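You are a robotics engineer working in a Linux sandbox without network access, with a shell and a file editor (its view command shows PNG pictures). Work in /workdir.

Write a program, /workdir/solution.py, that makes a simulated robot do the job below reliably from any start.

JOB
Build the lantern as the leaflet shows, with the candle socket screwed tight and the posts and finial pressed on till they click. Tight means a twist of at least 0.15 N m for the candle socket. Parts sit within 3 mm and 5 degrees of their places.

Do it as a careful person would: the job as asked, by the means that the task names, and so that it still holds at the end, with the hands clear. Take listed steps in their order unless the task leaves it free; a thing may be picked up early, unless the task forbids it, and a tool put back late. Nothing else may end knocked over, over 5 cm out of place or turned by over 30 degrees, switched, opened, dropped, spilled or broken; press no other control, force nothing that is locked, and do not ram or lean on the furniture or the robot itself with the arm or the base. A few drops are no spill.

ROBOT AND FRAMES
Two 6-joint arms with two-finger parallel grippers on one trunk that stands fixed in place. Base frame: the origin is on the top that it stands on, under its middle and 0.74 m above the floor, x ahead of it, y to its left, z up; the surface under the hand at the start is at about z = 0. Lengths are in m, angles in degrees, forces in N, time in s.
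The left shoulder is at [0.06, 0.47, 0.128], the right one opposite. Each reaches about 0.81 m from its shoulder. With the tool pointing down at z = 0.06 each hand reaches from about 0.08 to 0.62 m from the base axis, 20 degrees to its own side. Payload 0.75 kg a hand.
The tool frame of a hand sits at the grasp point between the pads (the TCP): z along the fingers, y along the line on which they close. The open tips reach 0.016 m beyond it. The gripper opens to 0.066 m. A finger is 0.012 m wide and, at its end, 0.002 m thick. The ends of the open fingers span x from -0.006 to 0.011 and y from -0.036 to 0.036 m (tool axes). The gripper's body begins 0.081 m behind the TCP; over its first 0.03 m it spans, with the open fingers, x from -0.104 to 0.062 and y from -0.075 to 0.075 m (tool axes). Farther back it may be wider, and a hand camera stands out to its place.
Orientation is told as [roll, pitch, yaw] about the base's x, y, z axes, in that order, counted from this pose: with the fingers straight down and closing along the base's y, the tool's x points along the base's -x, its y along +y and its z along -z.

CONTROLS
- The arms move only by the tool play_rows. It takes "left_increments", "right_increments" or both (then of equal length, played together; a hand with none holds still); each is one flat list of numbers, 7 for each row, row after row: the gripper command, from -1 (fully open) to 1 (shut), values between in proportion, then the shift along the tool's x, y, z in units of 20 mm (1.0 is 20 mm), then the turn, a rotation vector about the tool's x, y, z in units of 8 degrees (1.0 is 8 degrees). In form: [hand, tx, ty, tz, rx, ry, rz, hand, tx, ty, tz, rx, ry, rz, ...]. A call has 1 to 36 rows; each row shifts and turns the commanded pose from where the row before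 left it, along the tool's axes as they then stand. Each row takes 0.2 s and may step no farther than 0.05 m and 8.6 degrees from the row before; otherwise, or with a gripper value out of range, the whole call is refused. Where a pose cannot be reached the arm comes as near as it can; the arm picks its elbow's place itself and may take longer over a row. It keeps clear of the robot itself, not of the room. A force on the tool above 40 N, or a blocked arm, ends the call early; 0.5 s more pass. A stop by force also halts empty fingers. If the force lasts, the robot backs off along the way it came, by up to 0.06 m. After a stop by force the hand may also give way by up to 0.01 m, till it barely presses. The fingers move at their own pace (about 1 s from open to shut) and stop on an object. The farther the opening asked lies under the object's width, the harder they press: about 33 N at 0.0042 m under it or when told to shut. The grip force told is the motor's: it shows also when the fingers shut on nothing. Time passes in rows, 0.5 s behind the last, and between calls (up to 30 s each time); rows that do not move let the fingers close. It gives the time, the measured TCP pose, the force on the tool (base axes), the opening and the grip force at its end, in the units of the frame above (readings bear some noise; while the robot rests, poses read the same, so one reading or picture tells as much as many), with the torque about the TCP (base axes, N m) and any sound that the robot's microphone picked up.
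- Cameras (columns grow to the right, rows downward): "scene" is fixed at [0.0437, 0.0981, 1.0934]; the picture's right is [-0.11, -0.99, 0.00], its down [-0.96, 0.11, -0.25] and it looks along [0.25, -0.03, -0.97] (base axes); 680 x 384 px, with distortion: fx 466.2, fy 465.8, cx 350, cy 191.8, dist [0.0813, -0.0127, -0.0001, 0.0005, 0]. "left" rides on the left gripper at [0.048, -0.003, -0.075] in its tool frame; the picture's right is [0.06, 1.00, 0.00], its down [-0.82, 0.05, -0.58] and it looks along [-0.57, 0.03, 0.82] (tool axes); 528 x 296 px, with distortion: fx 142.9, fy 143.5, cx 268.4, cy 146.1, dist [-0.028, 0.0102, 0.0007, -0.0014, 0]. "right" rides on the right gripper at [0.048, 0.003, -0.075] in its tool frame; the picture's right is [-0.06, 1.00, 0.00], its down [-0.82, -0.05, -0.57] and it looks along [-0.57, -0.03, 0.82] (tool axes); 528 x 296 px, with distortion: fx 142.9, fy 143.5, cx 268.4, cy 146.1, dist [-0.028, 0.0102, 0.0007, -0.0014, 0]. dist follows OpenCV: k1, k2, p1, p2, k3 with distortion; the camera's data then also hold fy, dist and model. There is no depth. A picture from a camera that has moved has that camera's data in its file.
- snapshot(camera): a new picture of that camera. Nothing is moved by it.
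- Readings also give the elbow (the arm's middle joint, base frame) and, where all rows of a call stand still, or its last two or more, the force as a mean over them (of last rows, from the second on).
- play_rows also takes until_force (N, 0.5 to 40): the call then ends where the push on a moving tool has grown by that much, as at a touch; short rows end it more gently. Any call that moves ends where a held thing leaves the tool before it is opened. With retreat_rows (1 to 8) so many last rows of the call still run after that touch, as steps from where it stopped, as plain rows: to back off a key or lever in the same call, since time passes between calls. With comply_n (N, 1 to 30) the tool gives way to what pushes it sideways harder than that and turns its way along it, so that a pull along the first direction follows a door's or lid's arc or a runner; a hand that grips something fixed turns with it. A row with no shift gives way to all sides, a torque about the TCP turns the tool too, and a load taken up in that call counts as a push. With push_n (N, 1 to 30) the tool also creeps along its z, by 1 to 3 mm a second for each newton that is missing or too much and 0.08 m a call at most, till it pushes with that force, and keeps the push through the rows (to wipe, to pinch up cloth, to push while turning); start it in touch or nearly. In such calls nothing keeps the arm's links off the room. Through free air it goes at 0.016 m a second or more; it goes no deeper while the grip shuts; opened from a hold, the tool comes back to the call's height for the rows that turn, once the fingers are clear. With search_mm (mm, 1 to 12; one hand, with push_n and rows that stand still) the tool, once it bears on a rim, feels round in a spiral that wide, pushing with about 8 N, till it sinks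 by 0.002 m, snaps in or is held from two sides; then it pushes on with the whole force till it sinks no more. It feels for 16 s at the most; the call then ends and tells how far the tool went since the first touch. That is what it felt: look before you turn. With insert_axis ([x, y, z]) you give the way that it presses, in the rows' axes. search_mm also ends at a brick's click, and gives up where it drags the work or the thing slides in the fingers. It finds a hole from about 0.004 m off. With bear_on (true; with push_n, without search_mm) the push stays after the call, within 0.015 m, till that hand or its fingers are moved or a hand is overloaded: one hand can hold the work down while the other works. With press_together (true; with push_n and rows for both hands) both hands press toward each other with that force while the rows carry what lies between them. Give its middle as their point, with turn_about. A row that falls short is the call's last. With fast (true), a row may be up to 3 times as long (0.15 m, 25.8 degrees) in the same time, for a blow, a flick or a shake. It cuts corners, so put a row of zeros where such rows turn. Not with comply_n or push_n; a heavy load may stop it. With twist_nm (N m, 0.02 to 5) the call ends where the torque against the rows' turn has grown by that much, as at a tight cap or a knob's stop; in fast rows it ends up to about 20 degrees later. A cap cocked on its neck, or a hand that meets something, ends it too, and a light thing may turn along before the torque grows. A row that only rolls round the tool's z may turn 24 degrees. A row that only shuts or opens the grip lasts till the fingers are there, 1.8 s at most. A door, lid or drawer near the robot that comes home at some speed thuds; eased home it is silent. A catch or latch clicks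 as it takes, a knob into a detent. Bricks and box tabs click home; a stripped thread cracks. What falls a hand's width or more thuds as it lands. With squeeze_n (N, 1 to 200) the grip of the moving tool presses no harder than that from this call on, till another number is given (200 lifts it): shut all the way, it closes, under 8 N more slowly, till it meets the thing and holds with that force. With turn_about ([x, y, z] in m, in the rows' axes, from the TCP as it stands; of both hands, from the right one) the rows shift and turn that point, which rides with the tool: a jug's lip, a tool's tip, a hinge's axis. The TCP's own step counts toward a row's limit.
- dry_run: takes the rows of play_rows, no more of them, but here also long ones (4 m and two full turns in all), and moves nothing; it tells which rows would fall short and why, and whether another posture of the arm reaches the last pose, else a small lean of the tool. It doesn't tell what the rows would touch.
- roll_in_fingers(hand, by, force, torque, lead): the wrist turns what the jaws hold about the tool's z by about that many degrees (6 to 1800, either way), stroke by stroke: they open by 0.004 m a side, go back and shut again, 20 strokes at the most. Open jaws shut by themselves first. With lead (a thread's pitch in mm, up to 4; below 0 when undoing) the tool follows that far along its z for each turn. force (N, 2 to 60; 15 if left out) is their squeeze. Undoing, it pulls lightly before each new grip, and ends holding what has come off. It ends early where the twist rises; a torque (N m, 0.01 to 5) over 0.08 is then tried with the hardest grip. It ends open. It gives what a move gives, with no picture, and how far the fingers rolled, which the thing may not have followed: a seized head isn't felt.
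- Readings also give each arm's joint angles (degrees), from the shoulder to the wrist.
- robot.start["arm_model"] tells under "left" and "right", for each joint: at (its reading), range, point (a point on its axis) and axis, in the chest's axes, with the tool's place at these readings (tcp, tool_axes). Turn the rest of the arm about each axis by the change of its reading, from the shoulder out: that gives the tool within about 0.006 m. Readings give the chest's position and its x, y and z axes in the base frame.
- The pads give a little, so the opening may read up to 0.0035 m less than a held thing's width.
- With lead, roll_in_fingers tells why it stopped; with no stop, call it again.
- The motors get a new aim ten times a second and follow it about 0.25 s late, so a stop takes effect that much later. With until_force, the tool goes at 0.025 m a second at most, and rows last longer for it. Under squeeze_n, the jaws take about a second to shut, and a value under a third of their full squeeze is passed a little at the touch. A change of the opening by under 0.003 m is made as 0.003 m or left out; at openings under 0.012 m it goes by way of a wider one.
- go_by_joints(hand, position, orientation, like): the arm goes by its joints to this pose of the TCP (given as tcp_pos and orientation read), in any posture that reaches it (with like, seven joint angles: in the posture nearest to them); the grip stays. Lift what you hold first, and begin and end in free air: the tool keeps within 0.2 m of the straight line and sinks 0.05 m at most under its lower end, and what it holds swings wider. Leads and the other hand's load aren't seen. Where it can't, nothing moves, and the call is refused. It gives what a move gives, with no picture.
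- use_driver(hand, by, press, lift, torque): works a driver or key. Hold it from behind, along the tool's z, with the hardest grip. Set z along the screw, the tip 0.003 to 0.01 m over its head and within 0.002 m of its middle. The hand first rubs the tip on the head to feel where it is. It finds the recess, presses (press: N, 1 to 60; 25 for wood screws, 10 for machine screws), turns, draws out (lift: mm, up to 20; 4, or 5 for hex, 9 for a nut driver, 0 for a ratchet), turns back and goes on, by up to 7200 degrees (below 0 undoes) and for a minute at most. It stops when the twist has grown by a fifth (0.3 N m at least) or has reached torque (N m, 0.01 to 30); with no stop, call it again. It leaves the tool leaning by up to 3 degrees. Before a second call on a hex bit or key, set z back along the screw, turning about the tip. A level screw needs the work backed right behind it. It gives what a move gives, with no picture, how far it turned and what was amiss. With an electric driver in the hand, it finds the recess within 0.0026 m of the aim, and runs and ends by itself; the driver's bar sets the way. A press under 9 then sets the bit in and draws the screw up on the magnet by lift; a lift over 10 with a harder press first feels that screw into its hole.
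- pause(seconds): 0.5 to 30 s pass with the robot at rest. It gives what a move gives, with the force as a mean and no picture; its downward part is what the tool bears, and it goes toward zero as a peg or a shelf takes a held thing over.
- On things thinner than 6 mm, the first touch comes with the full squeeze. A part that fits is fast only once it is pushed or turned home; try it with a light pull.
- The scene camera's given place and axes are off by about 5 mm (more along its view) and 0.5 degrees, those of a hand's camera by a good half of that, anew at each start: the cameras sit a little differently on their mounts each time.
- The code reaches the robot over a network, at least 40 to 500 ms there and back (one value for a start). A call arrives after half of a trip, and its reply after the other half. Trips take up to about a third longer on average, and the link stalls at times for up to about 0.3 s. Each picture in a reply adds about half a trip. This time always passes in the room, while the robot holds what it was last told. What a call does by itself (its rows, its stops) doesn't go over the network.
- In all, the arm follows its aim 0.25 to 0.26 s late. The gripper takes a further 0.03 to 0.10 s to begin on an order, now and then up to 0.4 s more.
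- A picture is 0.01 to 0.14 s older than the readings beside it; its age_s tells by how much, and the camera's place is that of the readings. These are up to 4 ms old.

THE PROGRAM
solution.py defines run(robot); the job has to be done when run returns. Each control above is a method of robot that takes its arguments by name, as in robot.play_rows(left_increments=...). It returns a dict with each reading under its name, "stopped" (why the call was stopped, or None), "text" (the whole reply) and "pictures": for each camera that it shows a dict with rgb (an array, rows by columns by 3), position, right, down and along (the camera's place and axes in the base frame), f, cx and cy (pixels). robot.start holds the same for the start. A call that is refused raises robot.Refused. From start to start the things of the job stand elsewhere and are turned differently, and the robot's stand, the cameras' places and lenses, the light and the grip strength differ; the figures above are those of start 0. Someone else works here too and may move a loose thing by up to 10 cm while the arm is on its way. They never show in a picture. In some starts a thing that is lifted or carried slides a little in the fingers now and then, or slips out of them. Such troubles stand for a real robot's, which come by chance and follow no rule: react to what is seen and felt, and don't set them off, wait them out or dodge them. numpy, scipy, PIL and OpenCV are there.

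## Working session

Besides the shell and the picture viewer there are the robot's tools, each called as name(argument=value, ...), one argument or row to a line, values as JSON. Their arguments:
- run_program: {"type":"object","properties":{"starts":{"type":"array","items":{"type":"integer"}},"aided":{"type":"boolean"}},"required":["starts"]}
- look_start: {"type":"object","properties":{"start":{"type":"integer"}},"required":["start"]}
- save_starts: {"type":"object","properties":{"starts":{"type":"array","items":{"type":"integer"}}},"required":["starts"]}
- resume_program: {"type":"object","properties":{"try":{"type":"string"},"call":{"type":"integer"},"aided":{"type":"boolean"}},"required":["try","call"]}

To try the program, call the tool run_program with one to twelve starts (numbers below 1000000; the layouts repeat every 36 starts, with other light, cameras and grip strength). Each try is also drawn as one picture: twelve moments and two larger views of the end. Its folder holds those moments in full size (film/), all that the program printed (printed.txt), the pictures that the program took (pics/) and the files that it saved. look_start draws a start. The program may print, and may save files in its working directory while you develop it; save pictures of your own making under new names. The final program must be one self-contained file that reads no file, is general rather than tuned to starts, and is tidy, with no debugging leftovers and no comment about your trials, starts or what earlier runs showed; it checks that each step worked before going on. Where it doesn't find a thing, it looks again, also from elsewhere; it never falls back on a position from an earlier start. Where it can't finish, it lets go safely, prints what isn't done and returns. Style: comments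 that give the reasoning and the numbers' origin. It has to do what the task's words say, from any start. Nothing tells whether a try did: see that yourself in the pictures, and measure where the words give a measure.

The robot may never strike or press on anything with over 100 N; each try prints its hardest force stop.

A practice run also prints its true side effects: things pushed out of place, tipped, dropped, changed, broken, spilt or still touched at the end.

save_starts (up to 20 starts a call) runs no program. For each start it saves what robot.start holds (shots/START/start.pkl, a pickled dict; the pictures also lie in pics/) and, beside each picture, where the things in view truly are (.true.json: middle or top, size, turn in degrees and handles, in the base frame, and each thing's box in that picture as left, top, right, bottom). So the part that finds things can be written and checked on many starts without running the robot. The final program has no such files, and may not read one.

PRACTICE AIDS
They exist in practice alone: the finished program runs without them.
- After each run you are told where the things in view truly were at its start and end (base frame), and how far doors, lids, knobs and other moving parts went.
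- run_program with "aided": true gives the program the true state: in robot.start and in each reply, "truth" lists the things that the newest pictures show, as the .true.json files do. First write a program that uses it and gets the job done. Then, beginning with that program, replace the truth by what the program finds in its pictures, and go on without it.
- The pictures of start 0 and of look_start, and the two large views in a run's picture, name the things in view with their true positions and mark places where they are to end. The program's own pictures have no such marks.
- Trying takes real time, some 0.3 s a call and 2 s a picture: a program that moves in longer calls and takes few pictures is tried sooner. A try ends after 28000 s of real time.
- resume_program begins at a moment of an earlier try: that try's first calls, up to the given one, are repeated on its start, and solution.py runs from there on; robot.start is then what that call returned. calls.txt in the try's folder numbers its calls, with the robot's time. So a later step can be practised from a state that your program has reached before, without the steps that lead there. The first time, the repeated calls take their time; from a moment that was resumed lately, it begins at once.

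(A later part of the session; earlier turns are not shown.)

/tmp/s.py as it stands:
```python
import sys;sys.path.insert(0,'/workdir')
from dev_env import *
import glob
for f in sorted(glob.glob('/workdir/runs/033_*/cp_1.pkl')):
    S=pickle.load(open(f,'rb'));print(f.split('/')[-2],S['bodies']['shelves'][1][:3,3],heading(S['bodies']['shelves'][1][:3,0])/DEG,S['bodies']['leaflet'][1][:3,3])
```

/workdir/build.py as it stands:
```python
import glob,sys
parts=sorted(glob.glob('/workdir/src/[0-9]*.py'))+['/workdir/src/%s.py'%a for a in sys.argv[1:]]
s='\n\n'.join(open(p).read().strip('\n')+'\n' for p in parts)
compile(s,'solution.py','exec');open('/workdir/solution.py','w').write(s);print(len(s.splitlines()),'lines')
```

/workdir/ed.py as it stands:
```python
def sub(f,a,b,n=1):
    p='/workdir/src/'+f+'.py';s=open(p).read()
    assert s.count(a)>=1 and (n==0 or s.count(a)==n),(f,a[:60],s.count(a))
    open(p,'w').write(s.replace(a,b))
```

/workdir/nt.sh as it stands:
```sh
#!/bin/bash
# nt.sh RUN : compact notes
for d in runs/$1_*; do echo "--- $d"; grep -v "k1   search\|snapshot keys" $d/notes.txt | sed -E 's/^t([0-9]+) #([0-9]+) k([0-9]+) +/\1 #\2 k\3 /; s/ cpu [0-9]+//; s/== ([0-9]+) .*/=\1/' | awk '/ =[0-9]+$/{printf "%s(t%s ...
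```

run_program(
  starts=[6012,6013,6022,6025,6038,6035],
  aided=true,
)

```text
start 6012: the program ran to its end; ended at 278 s after 90 calls; force stops 0; side effects: none; picture: runs/034_start6012/film.png
truly, at the start (base frame, m): lantern base middle [0.365, 0.074, 0.026], turned 174.0 degrees; drip dish middle [0.166, 0.119, 0.006], turned -153.0 degrees; lantern candle middle [0.475, 0.24, 0.031], turned 107.0 degrees; blue pane middle [0.268, -0.143, 0.072], turned -72.0 degrees; yellow pane middle [0.354, -0.115, 0.072], turned -72.0 degrees; red pane middle [0.311, -0.129, 0.072], turned -72.0 degrees; green pane middle [0.222, -0.157, 0.072], turned -72.0 degrees; top frame middle [0.434, -0.31, 0.007], turned 18.0 degrees; tin roof middle [0.237, -0.328, 0.04], turned -23.0 degrees; candle socket middle [0.505, 0.381, 0.015], turned 117.0 degrees; grooved post middle [0.292, 0.379, 0.088], turned -75.0 degrees; grooved post middle [0.306, 0.325, 0.088], turned -75.0 degrees; grooved post middle [0.32, 0.271, 0.088], turned -75.0 degrees; grooved post middle [0.335, 0.217, 0.088], turned -75.0 degrees; roof finial middle [0.285, 0.453, 0.013], turned -59.0 degrees; pane holder middle [0.288, -0.136, 0.017], turned -72.0 degrees
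truly, at the end (base frame, m): lantern base middle [0.365, 0.074, 0.026], turned 174.0 degrees; drip dish middle [0.166, 0.119, 0.006], turned -153.0 degrees; lantern candle middle [0.475, 0.24, 0.031], turned 107.0 degrees; blue pane middle [0.268, -0.143, 0.072], turned -72.0 degrees; yellow pane middle [0.354, -0.115, 0.072], turned -72.0 degrees; red pane middle [0.311, -0.129, 0.072], turned -72.0 degrees; green pane middle [0.222, -0.157, 0.072], turned -72.0 degrees; top frame middle [0.434, -0.31, 0.007], turned 18.0 degrees; tin roof middle [0.237, -0.328, 0.04], turned -23.0 degrees; candle socket middle [0.463, 0.489, 0.014], turned 59.0 degrees; grooved post middle [0.292, 0.379, 0.088], turned -75.0 degrees; grooved post middle [0.306, 0.325, 0.088], turned -75.0 degrees; grooved post middle [0.32, 0.271, 0.088], turned -75.0 degrees; grooved post middle [0.335, 0.217, 0.088], turned -75.0 degrees; roof finial middle [0.285, 0.453, 0.013], turned -59.0 degrees; tack tin middle [0.64, -0.45, 0.146], turned -90.0 degrees

start 6013: the program ran to its end; ended at 221 s after 50 calls; force stops 0; side effects: none; picture: runs/034_start6013/film.png
truly, at the start (base frame, m): lantern base middle [0.276, 0.1, 0.026], turned -87.0 degrees; drip dish middle [0.425, 0.052, 0.006], turned -20.0 degrees; lantern candle middle [0.115, 0.146, 0.031], turned -39.0 degrees; blue pane middle [0.329, -0.084, 0.072], turned -72.0 degrees; yellow pane middle [0.415, -0.056, 0.072], turned -72.0 degrees; red pane middle [0.372, -0.07, 0.072], turned -72.0 degrees; green pane middle [0.283, -0.098, 0.072], turned -72.0 degrees; top frame middle [0.394, -0.311, 0.007], turned 130.0 degrees; tin roof middle [0.196, -0.309, 0.04], turned 84.0 degrees;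 candle socket middle [0.134, 0.332, 0.015], turned 112.0 degrees; grooved post middle [0.346, 0.398, 0.088], turned -86.0 degrees; grooved post middle [0.35, 0.342, 0.088], turned -86.0 degrees; grooved post middle [0.353, 0.286, 0.088], turned -86.0 degrees; grooved post middle [0.357, 0.23, 0.088], turned -86.0 degrees; roof finial middle [0.492, 0.352, 0.013], turned 133.0 degrees; tack tin middle [0.64, -0.45, 0.146], turned -90.0 degrees
truly, at the end (base frame, m): lantern base middle [0.276, 0.1, 0.026], turned -87.0 degrees; drip dish middle [0.425, 0.052, 0.006], turned -20.0 degrees; lantern candle middle [0.115, 0.146, 0.031], turned -39.0 degrees; blue pane middle [0.329, -0.084, 0.072], turned -72.0 degrees; yellow pane middle [0.415, -0.056, 0.072], turned -72.0 degrees; red pane middle [0.372, -0.07, 0.072], turned -72.0 degrees; green pane middle [0.283, -0.098, 0.072], turned -72.0 degrees; top frame middle [0.394, -0.311, 0.007], turned 130.0 degrees; tin roof middle [0.196, -0.309, 0.04], turned 84.0 degrees; candle socket middle [0.134, 0.332, 0.015], turned 112.0 degrees; grooved post middle [0.346, 0.398, 0.088], turned -86.0 degrees; grooved post middle [0.35, 0.342, 0.088], turned -86.0 degrees; grooved post middle [0.353, 0.286, 0.088], turned -86.0 degrees; grooved post middle [0.357, 0.23, 0.088], turned -86.0 degrees; roof finial middle [0.215, 0.284, 0.013], turned -17.0 degrees; glue tin middle [0.64, 0.53, 0.159], turned -90.0 degrees

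start 6022: the program ran to its end; ended at 560 s after 160 calls; force stops 0; side effects: none; picture: runs/034_start6022/film.png
truly, at the start (base frame, m): lantern base middle [0.153, 0.23, 0.026], turned 53.0 degrees; drip dish middle [0.23, 0.459, 0.006], turned 144.0 degrees; lantern candle middle [0.476, 0.239, 0.031], turned -47.0 degrees; blue pane middle [0.197, 0.015, 0.072], turned -77.0 degrees; yellow pane middle [0.285, 0.035, 0.072], turned -77.0 degrees; red pane middle [0.241, 0.025, 0.072], turned -77.0 degrees; green pane middle [0.15, 0.004, 0.072], turned -77.0 degrees; top frame middle [0.426, -0.022, 0.007], turned -99.0 degrees; tin roof middle [0.118, -0.204, 0.04], turned -174.0 degrees; candle socket middle [0.466, 0.317, 0.015], turned 162.0 degrees; grooved post middle [0.325, 0.546, 0.088], turned -92.0 degrees; grooved post middle [0.323, 0.49, 0.088], turned -92.0 degrees; grooved post middle [0.321, 0.434, 0.088], turned -92.0 degrees; grooved post middle [0.319, 0.379, 0.088], turned -92.0 degrees; roof finial middle [0.49, 0.478, 0.013], turned -134.0 degrees; tack tin middle [0.64, -0.35, 0.146], turned -90.0 degrees
truly, at the end (base frame, m): lantern base middle [0.153, 0.23, 0.026], turned 53.0 degrees; drip dish middle [0.23, 0.459, 0.006], turned 144.0 degrees; lantern candle middle [0.476, 0.239, 0.031], turned -47.0 degrees; blue pane middle [0.197, 0.015, 0.072], turned -77.0 degrees; yellow pane middle [0.285, 0.035, 0.072], turned -77.0 degrees; red pane middle [0.241, 0.025, 0.072], turned -77.0 degrees; green pane middle [0.15, 0.004, 0.072], turned -77.0 degrees; top frame middle [0.426, -0.022, 0.007], turned -99.0 degrees; tin roof middle [0.118, -0.204, 0.04], turned -174.0 degrees; candle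 socket middle [0.457, 0.311, 0.014], turned -166.0 degrees; grooved post middle [0.325, 0.546, 0.088], turned -92.0 degrees; grooved post middle [0.323, 0.49, 0.088], turned -92.0 degrees; grooved post middle [0.321, 0.434, 0.088], turned -92.0 degrees; grooved post middle [0.319, 0.379, 0.088], turned -92.0 degrees; roof finial middle [0.421, 0.374, 0.013], turned -61.0 degrees; post holder middle [0.322, 0.462, 0.012], turned -92.0 degrees
CRASH

start 6025: the program ran to its end; ended at 513 s after 159 calls; force stops 0; side effects: none; picture: runs/034_start6025/film.png
truly, at the start (base frame, m): lantern base middle [0.309, 0.018, 0.026], turned 15.0 degrees; drip dish middle [0.059, 0.132, 0.006], turned -10.0 degrees; lantern candle middle [0.162, 0.022, 0.031], turned -99.0 degrees; blue pane middle [0.273, -0.157, 0.072], turned -93.0 degrees; yellow pane middle [0.363, -0.161, 0.072], turned -93.0 degrees; red pane middle [0.318, -0.159, 0.072], turned -93.0 degrees; green pane middle [0.225, -0.155, 0.072], turned -93.0 degrees; top frame middle [0.382, -0.398, 0.007], turned -16.0 degrees; tin roof middle [0.087, -0.268, 0.04], turned -126.0 degrees; candle socket middle [0.373, 0.286, 0.015], turned 37.0 degrees; grooved post middle [0.296, 0.341, 0.088], turned -104.0 degrees; grooved post middle [0.282, 0.286, 0.088], turned -104.0 degrees; grooved post middle [0.269, 0.232, 0.088], turned -104.0 degrees; grooved post middle [0.256, 0.178, 0.088], turned -104.0 degrees; roof finial middle [0.371, 0.383, 0.013], turned 59.0 degrees; pane holder middle [0.294, -0.158, 0.017], turned -93.0 degrees
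truly, at the end (base frame, m): lantern base middle [0.309, 0.018, 0.026], turned 15.0 degrees; drip dish middle [0.059, 0.132, 0.006], turned -10.0 degrees; lantern candle middle [0.162, 0.022, 0.031], turned -99.0 degrees; blue pane middle [0.273, -0.157, 0.072], turned -93.0 degrees; yellow pane middle [0.363, -0.161, 0.072], turned -93.0 degrees; red pane middle [0.318, -0.159, 0.072], turned -93.0 degrees; green pane middle [0.225, -0.155, 0.072], turned -93.0 degrees; top frame middle [0.382, -0.398, 0.007], turned -16.0 degrees; tin roof middle [0.087, -0.268, 0.04], turned -126.0 degrees; candle socket middle [0.087, 0.24, 0.014], turned 87.0 degrees; grooved post middle [0.296, 0.341, 0.088], turned -104.0 degrees; grooved post middle [0.282, 0.286, 0.088], turned -104.0 degrees; grooved post middle [0.269, 0.232, 0.088], turned -104.0 degrees; grooved post middle [0.256, 0.178, 0.088], turned -104.0 degrees; roof finial middle [0.399, 0.413, 0.013], turned 9.0 degrees; post holder middle [0.276, 0.259, 0.012], turned -104.0 degrees
CRASH

start 6038: the program ran to its end; ended at 618 s after 202 calls; force stops 0; side effects: none; picture: runs/034_start6038/film.png
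truly, at the start (base frame, m): lantern base middle [0.312, 0.045, 0.026], turned -88.0 degrees; drip dish middle [0.261, 0.28, 0.006], turned -17.0 degrees; lantern candle middle [0.408, 0.204, 0.031], turned 93.0 degrees; blue pane middle [0.292, -0.14, 0.072], turned -92.0 degrees; yellow pane middle [0.382, -0.144, 0.072], turned -92.0 degrees; red pane middle [0.337, -0.142, 0.072], turned -92.0 degrees; green pane middle [0.244, -0.138, 0.072], turned -92.0 degrees; top frame middle [0.412, -0.333, 0.007], turned -158.0 degrees; tin roof middle [0.112, -0.259, 0.04], turned -99.0 degrees; candle socket middle [0.131, 0.049, 0.015], turned -27.0 degrees; grooved post middle [0.493, 0.312, 0.088], turned -97.0 degrees; grooved post middle [0.486, 0.257, 0.088], turned -97.0 degrees; grooved post middle [0.478, 0.201, 0.088], turned -97.0 degrees; grooved post middle [0.471, 0.146, 0.088], turned -97.0 degrees; roof finial middle [0.478, 0.448, 0.013], turned -116.0 degrees; pane holder middle [0.313, -0.141, 0.017], turned -92.0 degrees
truly, at the end (base frame, m): lantern base middle [0.312, 0.045, 0.026], turned -88.0 degrees; drip dish middle [0.261, 0.28, 0.006], turned -17.0 degrees; lantern candle middle [0.408, 0.204, 0.031], turned 93.0 degrees; blue pane middle [0.292, -0.14, 0.072], turned -92.0 degrees; yellow pane middle [0.382, -0.144, 0.072], turned -92.0 degrees; red pane middle [0.337, -0.142, 0.072], turned -92.0 degrees; green pane middle [0.244, -0.138, 0.072], turned -92.0 degrees; top frame middle [0.412, -0.333, 0.007], turned -158.0 degrees; tin roof middle [0.112, -0.259, 0.04], turned -99.0 degrees; candle socket middle [0.102, 0.269, 0.02], turned -64.0 degrees; grooved post middle [0.493, 0.312, 0.088], turned -97.0 degrees; grooved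 post middle [0.486, 0.257, 0.088], turned -97.0 degrees; grooved post middle [0.478, 0.201, 0.088], turned -97.0 degrees; grooved post middle [0.471, 0.146, 0.088], turned -97.0 degrees; roof finial middle [0.478, 0.415, 0.013], turned -48.0 degrees; glue tin middle [0.64, 0.53, 0.159], turned -90.0 degrees

start 6035: the program ran to its end; ended at 426 s after 130 calls; force stops 0; side effects: none; picture: runs/034_start6035/film.png
truly, at the start (base frame, m): lantern base middle [0.259, 0.052, 0.026], turned 85.0 degrees; drip dish middle [0.458, 0.058, 0.006], turned 69.0 degrees; lantern candle middle [0.502, 0.25, 0.031], turned -46.0 degrees; blue pane middle [0.35, -0.116, 0.072], turned -86.0 degrees; yellow pane middle [0.439, -0.109, 0.072], turned -86.0 degrees; red pane middle [0.394, -0.113, 0.072], turned -86.0 degrees; green pane middle [0.302, -0.119, 0.072], turned -86.0 degrees; top frame middle [0.39, -0.287, 0.007], turned 91.0 degrees; tin roof middle [0.045, -0.2, 0.04], turned 19.0 degrees; candle socket middle [0.216, 0.457, 0.015], turned -86.0 degrees; grooved post middle [0.346, 0.388, 0.088], turned -108.0 degrees; grooved post middle [0.329, 0.334, 0.088], turned -108.0 degrees; grooved post middle [0.312, 0.281, 0.088], turned -108.0 degrees; grooved post middle [0.294, 0.228, 0.088], turned -108.0 degrees; roof finial middle [0.181, 0.263, 0.013], turned -11.0 degrees; post holder middle [0.32, 0.308, 0.012], turned -108.0 degrees
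truly, at the end (base frame, m): lantern base middle [0.259, 0.052, 0.026], turned 85.0 degrees; drip dish middle [0.458, 0.058, 0.006], turned 69.0 degrees; lantern candle middle [0.502, 0.25, 0.031], turned -46.0 degrees; blue pane middle [0.35, -0.116, 0.072], turned -86.0 degrees; yellow pane middle [0.439, -0.109, 0.072], turned -86.0 degrees; red pane middle [0.394, -0.113, 0.072], turned -86.0 degrees; green pane middle [0.302, -0.119, 0.072], turned -86.0 degrees; top frame middle [0.39, -0.287, 0.007], turned 91.0 degrees; tin roof middle [0.045, -0.2, 0.04], turned 19.0 degrees; candle socket middle [0.18, -0.145, 0.014], turned 25.0 degrees; grooved post middle [0.346, 0.388, 0.088], turned -108.0 degrees; grooved post middle [0.329, 0.334, 0.088], turned -108.0 degrees; grooved post middle [0.312, 0.281, 0.088], turned -108.0 degrees; grooved post middle [0.294, 0.228, 0.088], turned -108.0 degrees; roof finial middle [0.124, 0.214, 0.013], turned 160.0 degrees; tack tin middle [0.64, -0.45, 0.146], turned -90.0 degrees
```

```bash
cd /workdir; ./nt.sh 034 | cut -c1-170 | grep -v "^$" | head -120; grep -A30 CRASH runs/034_start6022/notes.txt | tail -8 | cut -c1-200
```

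```text
--- runs/034_start6012
=0(t96) 
96 #24 k10 SURVEY socket:4mm 7d m0.29
128 #36 k12 SET socket on None lean -130
128 #36 k12 TROUBLE the left arm does not reach 
136 #38 k13 #38 t136 l r3  F[ 0  0 -5] w32.0  {'heard': 'thud'}
142 #40 k14 TROUBLE the socket is not where it was regrip
163 #49 k19 RETAKE socket on None tilt 90 z 14 E[-3.5 2.2 0.3]
187 #57 k21 SET socket on None lean 100
187 #57 k21 TROUBLE the left arm does not reach 
187 #58 k22 TROUBLE 'str' object has no attribute 'name' regrip
187 #58 k22 BUG Traceback (most recent call last):
  File "solution.py", line 2520, in attempt
    step()
    ~~~~^^
  File "solution.py", line 2762, in step
    r=job.relay(part,how,turned(w.pose(job.base)@SOCKET_START,ALL_ROUND),Plan(np.inf,None,None,None))
  File "solution.py", line 2285, in relay
    self.take(part, how, plan)
    ~~~~~~~~~^^^^^^^^^^^^^^^^^
  File "solution.py", line 2597, in <lambda>
    f=getattr(cls,name);setattr(cls,name,lambda self,*a,**k:g(f,self,*a,**k))
                                                            ~^^^^^^^^^^^^^^^
  File "solution.py", line 2664, in _
    if part in self.eyes.upset: note('   RETAKE',part.name,'on',part.parent and part.parent.name,'tilt %.0f z %.0f'%(np.arccos(self.world.pose(part)[2,2])/DEG,centre(self
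                                                                                ^^^^^^^^^^^^^^^^
AttributeError: 'str' object has no attribute 'name'
187 #59 k23 SET socket on None lean 10
208 #67 k24 RETAKE socket on None tilt 90 z 14 E[-5.1 2.4 0.3]
227 #74 k26 SET socket on None lean 100
227 #74 k26 TROUBLE the left arm does not reach 
227 #75 k27 TROUBLE 'str' object has no attribute 'name' regrip
227 #75 k27 BUG Traceback (most recent call last):
  File "solution.py", line 2520, in attempt
    step()
    ~~~~^^
  File "solution.py", line 2762, in step
    r=job.relay(part,how,turned(w.pose(job.base)@SOCKET_START,ALL_ROUND),Plan(np.inf,None,None,None))
  File "solution.py", line 2285, in relay
    self.take(part, how, plan)
    ~~~~~~~~~^^^^^^^^^^^^^^^^^
  File "solution.py", line 2597, in <lambda>
    f=getattr(cls,name);setattr(cls,name,lambda self,*a,**k:g(f,self,*a,**k))
                                                            ~^^^^^^^^^^^^^^^
  File "solution.py", line 2664, in _
    if part in self.eyes.upset: note('   RETAKE',part.name,'on',part.parent and part.parent.name,'tilt %.0f z %.0f'%(np.arccos(self.world.pose(part)[2,2])/DEG,centre(self
                                                                                ^^^^^^^^^^^^^^^^
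AttributeError: 'str' object has no attribute 'name'
227 #76 k28 SET socket on None lean 10
249 #85 k29 RETAKE socket on None tilt 90 z 14 E[-8.9 3.6 0.2]
258 #88 k30 FORCED finial foot False E[-1.5 0.9 0.2] tilt 82
258 #88 k30 FORCED socket ends False E[-5.8 3.4 0.0] tilt 74
--- runs/034_start6013
=0(t133) 
133 #30 k12 SURVEY
133 #30 k12 FORCED socket ends False E[1.3 -0.5 -0.4] tilt 90
133 #30 k12 FORCED socket ends False E[1.3 -0.5 -0.4] tilt 90
183 #40 k14 SET finial on None lean -18
206 #48 k16 FORCED finial foot True E[1.6 1.1 0.1] tilt 82
206 #48 k16 FORCED socket foot False E[2.0 0.3 -0.4] tilt 90
--- runs/034_start6022
=0(t109) 
109 #24 k9 SURVEY
135 #32 k11 SET socket on None lean 100
135 #32 k11 TROUBLE the left arm does not reach 
144 #36 k13 TROUBLE the socket is not where it was regrip
148 #39 k15 RETAKE socket on None tilt 90 z 14 E[-0.7 2.4 0.3]
175 #47 k17 SET socket on None lean -10
175 #47 k17 TROUBLE the left arm does not reach 
175 #48 k18 TROUBLE 'str' object has no attribute 'name' regrip
175 #48 k18 BUG Traceback (most recent call last):
  File "solution.py", line 2520, in attempt
    step()
    ~~~~^^
  File "solution.py", line 2762, in step
    r=job.relay(part,how,turned(w.pose(job.base)@SOCKET_START,ALL_ROUND),Plan(np.inf,None,None,None))
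  File "solution.py", line 2285, in relay
    self.take(part, how, plan)
    ~~~~~~~~~^^^^^^^^^^^^^^^^^
  File "solution.py", line 2597, in <lambda>
    f=getattr(cls,name);setattr(cls,name,lambda self,*a,**k:g(f,self,*a,**k))
                                                            ~^^^^^^^^^^^^^^^
  File "solution.py", line 2664, in _
    if part in self.eyes.upset: note('   RETAKE',part.name,'on',part.parent and part.parent.name,'tilt %.0f z %.0f'%(np.arccos(self.world.pose(part)[2,2])/DEG,centre(self
                                                                                ^^^^^^^^^^^^^^^^
AttributeError: 'str' object has no attribute 'name'
175 #49 k19 SET socket on None lean -10
194 #55 k20 RETAKE socket on None tilt 90 z 14 E[-1.5 0.6 0.4]
215 #63 k22 SET socket on None lean -10
215 #63 k22 TROUBLE the left arm does not reach 
215 #64 k23 TROUBLE 'str' object has no attribute 'name' regrip
215 #64 k23 BUG Traceback (most recent call last):
  File "solution.py", line 2520, in attempt
    step()
    ~~~~^^
  File "solution.py", line 2762, in step
    r=job.relay(part,how,turned(w.pose(job.base)@SOCKET_START,ALL_ROUND),Plan(np.inf,None,None,None))
  File "solution.py", line 2285, in relay
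    self.take(part, how, plan)
    ~~~~~~~~~^^^^^^^^^^^^^^^^^
  File "solution.py", line 2597, in <lambda>
    f=getattr(cls,name);setattr(cls,name,lambda self,*a,**k:g(f,self,*a,**k))
                                                            ~^^^^^^^^^^^^^^^
  File "solution.py", line 2664, in _
    if part in self.eyes.upset: note('   RETAKE',part.name,'on',part.parent and part.parent.name,'tilt %.0f z %.0f'%(np.arccos(self.world.pose(part)[2,2])/DEG,centre(self
                                                                                ^^^^^^^^^^^^^^^^
AttributeError: 'str' object has no attribute 'name'
215 #65 k24 SET socket on None lean -10
235 #72 k25 RETAKE socket on None tilt 90 z 14 E[-2.3 0.8 0.4]
256 #80 k27 SET socket on None lean -10
279 #88 k29 SET finial on None lean -100
279 #88 k29 TROUBLE the left arm does not reach 
301 #95 k31 TROUBLE the finial is not where it was regrip
306 #98 k33 search socket scene k33 0.33972374505515457 m0.45 err 81 2s
534 #155 k70 TROUBLE the socket is nowhere to be seen 
534 #155 k70 TROUBLE 'NoneType' object is not subscriptable regrip
534 #155 k70 BUG Traceback (most recent call last):
  File "solution.py", line 2519, in attempt
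    self.recover(trouble, regrip=count % 2 == 0)
    ~~~~~~~~~~~~^^^^^^^^^^^^^^^^^^^^^^^^^^^^^^^^
  File "solution.py", line 2532, in finish
    self.free_hands()
    ~~~~~~~~~~~~~~~^^
  File "solution.py", line 2491, in free_hands
    elif part and not self.holds(hand, self.held[0]):
                                       ~~~~~~~~~^^^
TypeError: 'NoneType' object is not subscriptable
```

```bash
cd /workdir; for f in runs/034_*/log.txt; do echo $f | cut -c15-18; grep -E "^TAKE|squeeze_n|left tool|FORCED|thud|^SET|not between|fingers down" $f | sed -E 's/F\[[^]]*\]//; s/#[0-9]+ t[0-9]+//; s/err.*//; s/ +/ /g; s/\{.squeeze_n.: /sq/; s/on None //' | tr '\n' '|' | cut -c1-1300; echo; done
```

```text
6012
TAKE socket left lean -40 cost 11.4| l r3 sq200} w17.0 |SET socket lean -130|TAKE socket left lean 10 cost 8.9| l r3 w32.0 {'heard': 'thud'}|TAKE socket left lean 10 cost 9.0| l r3 sq200} w16.0 |SET socket lean 100|SET socket lean 10|TAKE socket left lean 10 cost 8.9| l r3 sq200} w16.0 |SET socket lean 100|SET socket lean 10|TAKE socket left lean 10 cost 9.0|FORCED finial foot False E[-1.5 0.9 0.2] tilt 82|FORCED socket ends False E[-5.8 3.4 0.0] tilt 74|

6013
FORCED socket ends False E[1.3 -0.5 -0.4] tilt 90|FORCED socket ends False E[1.3 -0.5 -0.4] tilt 90|TAKE finial left lean -18 cost 9.5| l r3 sq200} w20.7 |SET finial lean -18|FORCED finial foot True E[1.6 1.1 0.1] tilt 82|FORCED socket foot False E[2.0 0.3 -0.4] tilt 90|

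6022
TAKE socket left lean 10 cost 8.9| l r3 sq200} w17.4 |SET socket lean 100|TAKE socket left lean 10 cost 8.9|TAKE socket left lean -10 cost 9.1| l r3 sq200} w16.3 |SET socket lean -10|SET socket lean -10|TAKE socket left lean -10 cost 9.1| l r3 sq200} w16.3 |SET socket lean -10|SET socket lean -10|TAKE socket left lean -10 cost 9.1| l r3 sq200} w16.3 |SET socket lean -10|TAKE finial left lean -18 cost 9.7| l r3 sq200} w20.9 |SET finial lean -100|TAKE finial left lean 18 cost 9.3|TAKE socket left lean 60 cost 17.8|

6025
TAKE socket left lean 0 cost 5.8| l r3 sq15} w38.8 |SET socket lean 0|FORCED socket ends True E[-1.4 -0.2 0.2] tilt 90|TAKE socket left lean 0 cost 6.0| l r3 sq15} w38.6 |SET socket lean 0|TAKE socket left lean 0 cost 5.9|FORCED socket ends False E[-0.9 -0.3 -0.1] tilt 74|TAKE finial left lean -18 cost 9.4| l r3 sq200} w21.1 |SET finial lean -100|TAKE finial left lean -18 cost 9.4|TAKE finial left lean -18 cost 9.3| l r3 sq200} w19.4 |SET finial lean -100|SET finial lean -18|TAKE finial left lean -18 cost 9.4| l r3 sq200} w19.4 |SET finial lean -100|SET finial lean -18|TAKE finial left lean -18 cost 9.4| l r3 sq200} w19.4 |SET finial lean -100|TAKE socket left lean -26 cost 9.5| l r3 sq200} w16.0 |SET socket lean -100|SET socket lean -26|TAKE socket left lean 37 cost 11.8| l r3 sq200} w16.1 |SET socket lean 110|SET socket lean 37|TAKE socket left lean 44 cost 16.4|

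6035
TAKE socket left lean -10 cost 6.2| l r3 sq15} w38.6 |SET socket lean 90|TAKE socket left lean 0 cost 5.9|TAKE socket left lean -10 cost 6.3| l r3 sq15} w37.6 |SET socket lean 90|SET socket lean -10|TAKE socket left lean -10 cost 6.4|FORCED socket ends False E[4.8 -2.8 0.0] tilt 74|FORCED socket ends False E[4.8 -2.8 0.0] tilt 74|TAKE finial left lean 18 cost 9.8| l r3 sq200} w21.0 |SET finial lean 18|FORCED finial foot True E[1.8 2.2 0.2] tilt 82|TAKE socket left lean -36 cost 10.2| l r3 sq200} w16.0 |SET socket lean -110|SET socket lean -36|SET socket lean -36|TAKE socket left lean 46 cost 11.0| l r3 sq200} w16.0 |SET socket lean 30|FORCED socket foot True E[-1.6 0.9 0.5] tilt 90|

6038
TAKE socket left lean -10 cost 9.0| l r3 sq200} w17.1 |SET socket lean -100|TAKE socket left lean -10 cost 9.0|TAKE socket left lean 26 cost 9.4| l r3 sq200} w16.1 |SET socket lean 100|SET socket lean 26|TAKE socket left lean 26 cost 9.4| l r3 sq200} w16.1 |SET socket lean 10|FORCED socket foot True E[-0.3 0.2 0.3] tilt 90|TAKE finial left lean -18 cost 9.7| l r3 sq200} w20.9 |SET finial lean -100|TAKE finial left lean 18 cost 9.4|TAKE finial left lean 30 cost 12.3| l r3 sq200} w19.4 |SET finial lean 58|SET finial lean 30|TAKE finial left lean -25 cost 10.7| l r3 sq200} w19.4 |SET finial lean -120|SET finial lean -25|TAKE finial left lean -25 cost 10.5| l r3 sq200} w19.8 | l r9 w0.0 row 5 (left hand): held thing left tool |TAKE socket left lean 0 cost 5.9| l r3 sq15} w38.8 |SET socket lean 90|SET socket lean 0|TAKE socket left lean -19 cost 9.9| l r3 sq15} w38.8 |SET socket lean -20|SET socket lean -19|TAKE socket left lean -1 cost 7.2| l r3 sq15} w38.8 |SET socket lean 90|SET socket lean -1|TAKE socket left lean -18 cost 8.7| l r3 sq15} w38.6 |SET socket lean -20| l r6 w13.1 row 6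 (left hand): held thing left tool |
```

```bash
cd /workdir; tail -42 runs/034_start6038/log.txt | grep -v "^     err" | cut -c1-170 | tail -30
```

```text
                                                                                ^^^^^^^^^^^^^^^^
AttributeError: 'str' object has no attribute 'name'

  #183 t562 l r6  F[ 1  0 -6] w38.8  
SET socket on None lean -1
  #185 t570 l r36 {'until_force': 10} F[ 0 -2 -3] w38.8 row 33 (left hand): force on tool changed by as much as was asked 
  #186 t572 l r3  F[-4 12 31] w38.6  
  #187 t574 l r6  F[-2  4  1] w38.8  
   short 31.1
  #188 t575 l r3  F[-1  5  1] w52.6  
  #189 t577 l r7  F[ 0  0 -5] w52.6  
   RETAKE socket on None tilt 89 z 11 E[1.5 -0.2 -2.7]
TAKE socket left lean -18 cost 8.7
  #190 t585 l r3  F[ 0  1 -3] w52.6  
  #191 t592 l r32  F[ 0 -1  3] w52.6  
  #192 t594 l r3 {'until_force': 10} F[ 1 -2  4] w52.6  
   short -0.3
  search socket left k58 0 m0.00 err -1 3s
  look58 l socket:0.79(0.9 0.1d)E[0.8 -0.8 -2.4]
  #194 t599 l r5  F[0 0 4] w52.6  
  #195 t602 l r8 {'until_force': 10} F[0 0 3] w52.6  
   short 2.0
  look59 l socket:0.61(0.4 0.6d)E[0.6 -0.9 -2.4]
  #197 t604 l r3 {'squeeze_n': 15} F[-1  0  3] w38.6  
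  #198 t606 l r6  F[ 0  1 -6] w38.6  
SET socket on None lean -20
  the left arm does not reach
  #199 t609 l r6  F[ 1 -4  0] w13.1 row 6 (left hand): held thing left tool 
  #200 t616 l r36  F[ 1 -1 -3] w0.0  
  #201 t618 l r4  F[ 1 -1 -5] w0.0  
```

```bash
cd /workdir; export OMP_NUM_THREADS=1 OPENBLAS_NUM_THREADS=1; python3 - <<'EOF'
from ed import sub
sub('70_job','''        """Leaves nothing in the hands, and the hands clear of the work."""
        with contextlib.suppress(Trouble):
''','''        """Leaves nothing in the hands, and the hands clear of the work."""
        with contextlib.suppress(Exception):
''')
EOF
python3 build.py; awk 'length>120' solution.py | wc -l; python3 unused.py; python3 -m pyflakes solution.py 2>&1 | head; grep -n -i "DEV\b\|pickle\|open(" solution.py | head; head -30 solution.py; rm -rf src_035; cp -r src src_035
```

```text
2546 lines
0
python3.13: No module named pyflakes
"""Builds the leaflet's lantern with two arms.

The parts are found by laying their outlines over the pictures. One Kalman filter holds the places
of all parts together with the errors of the arms' readings, so every picture also calibrates the
arm that took it. Each part is then taken with a grip that reaches both the part and its place
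clear of everything else, lined up by eye, set down by feel, and checked.

Poses are 4 x 4 matrices. Lengths are in m and angles in radians unless a name says otherwise.
"""
import collections
import contextlib
import copy
import functools
import itertools

import cv2
import numpy as np
from scipy.spatial import ConvexHull
from scipy.spatial.transform import Rotation

MM = 0.001
DEG = np.pi / 180
UP = np.array([0.0, 0.0, 1.0])
HANDS = ("left", "right")
OTHER = {"left": "right", "right": "left"}


class Trouble(Exception):
    """A step did not work; the text says what was seen or felt."""
```

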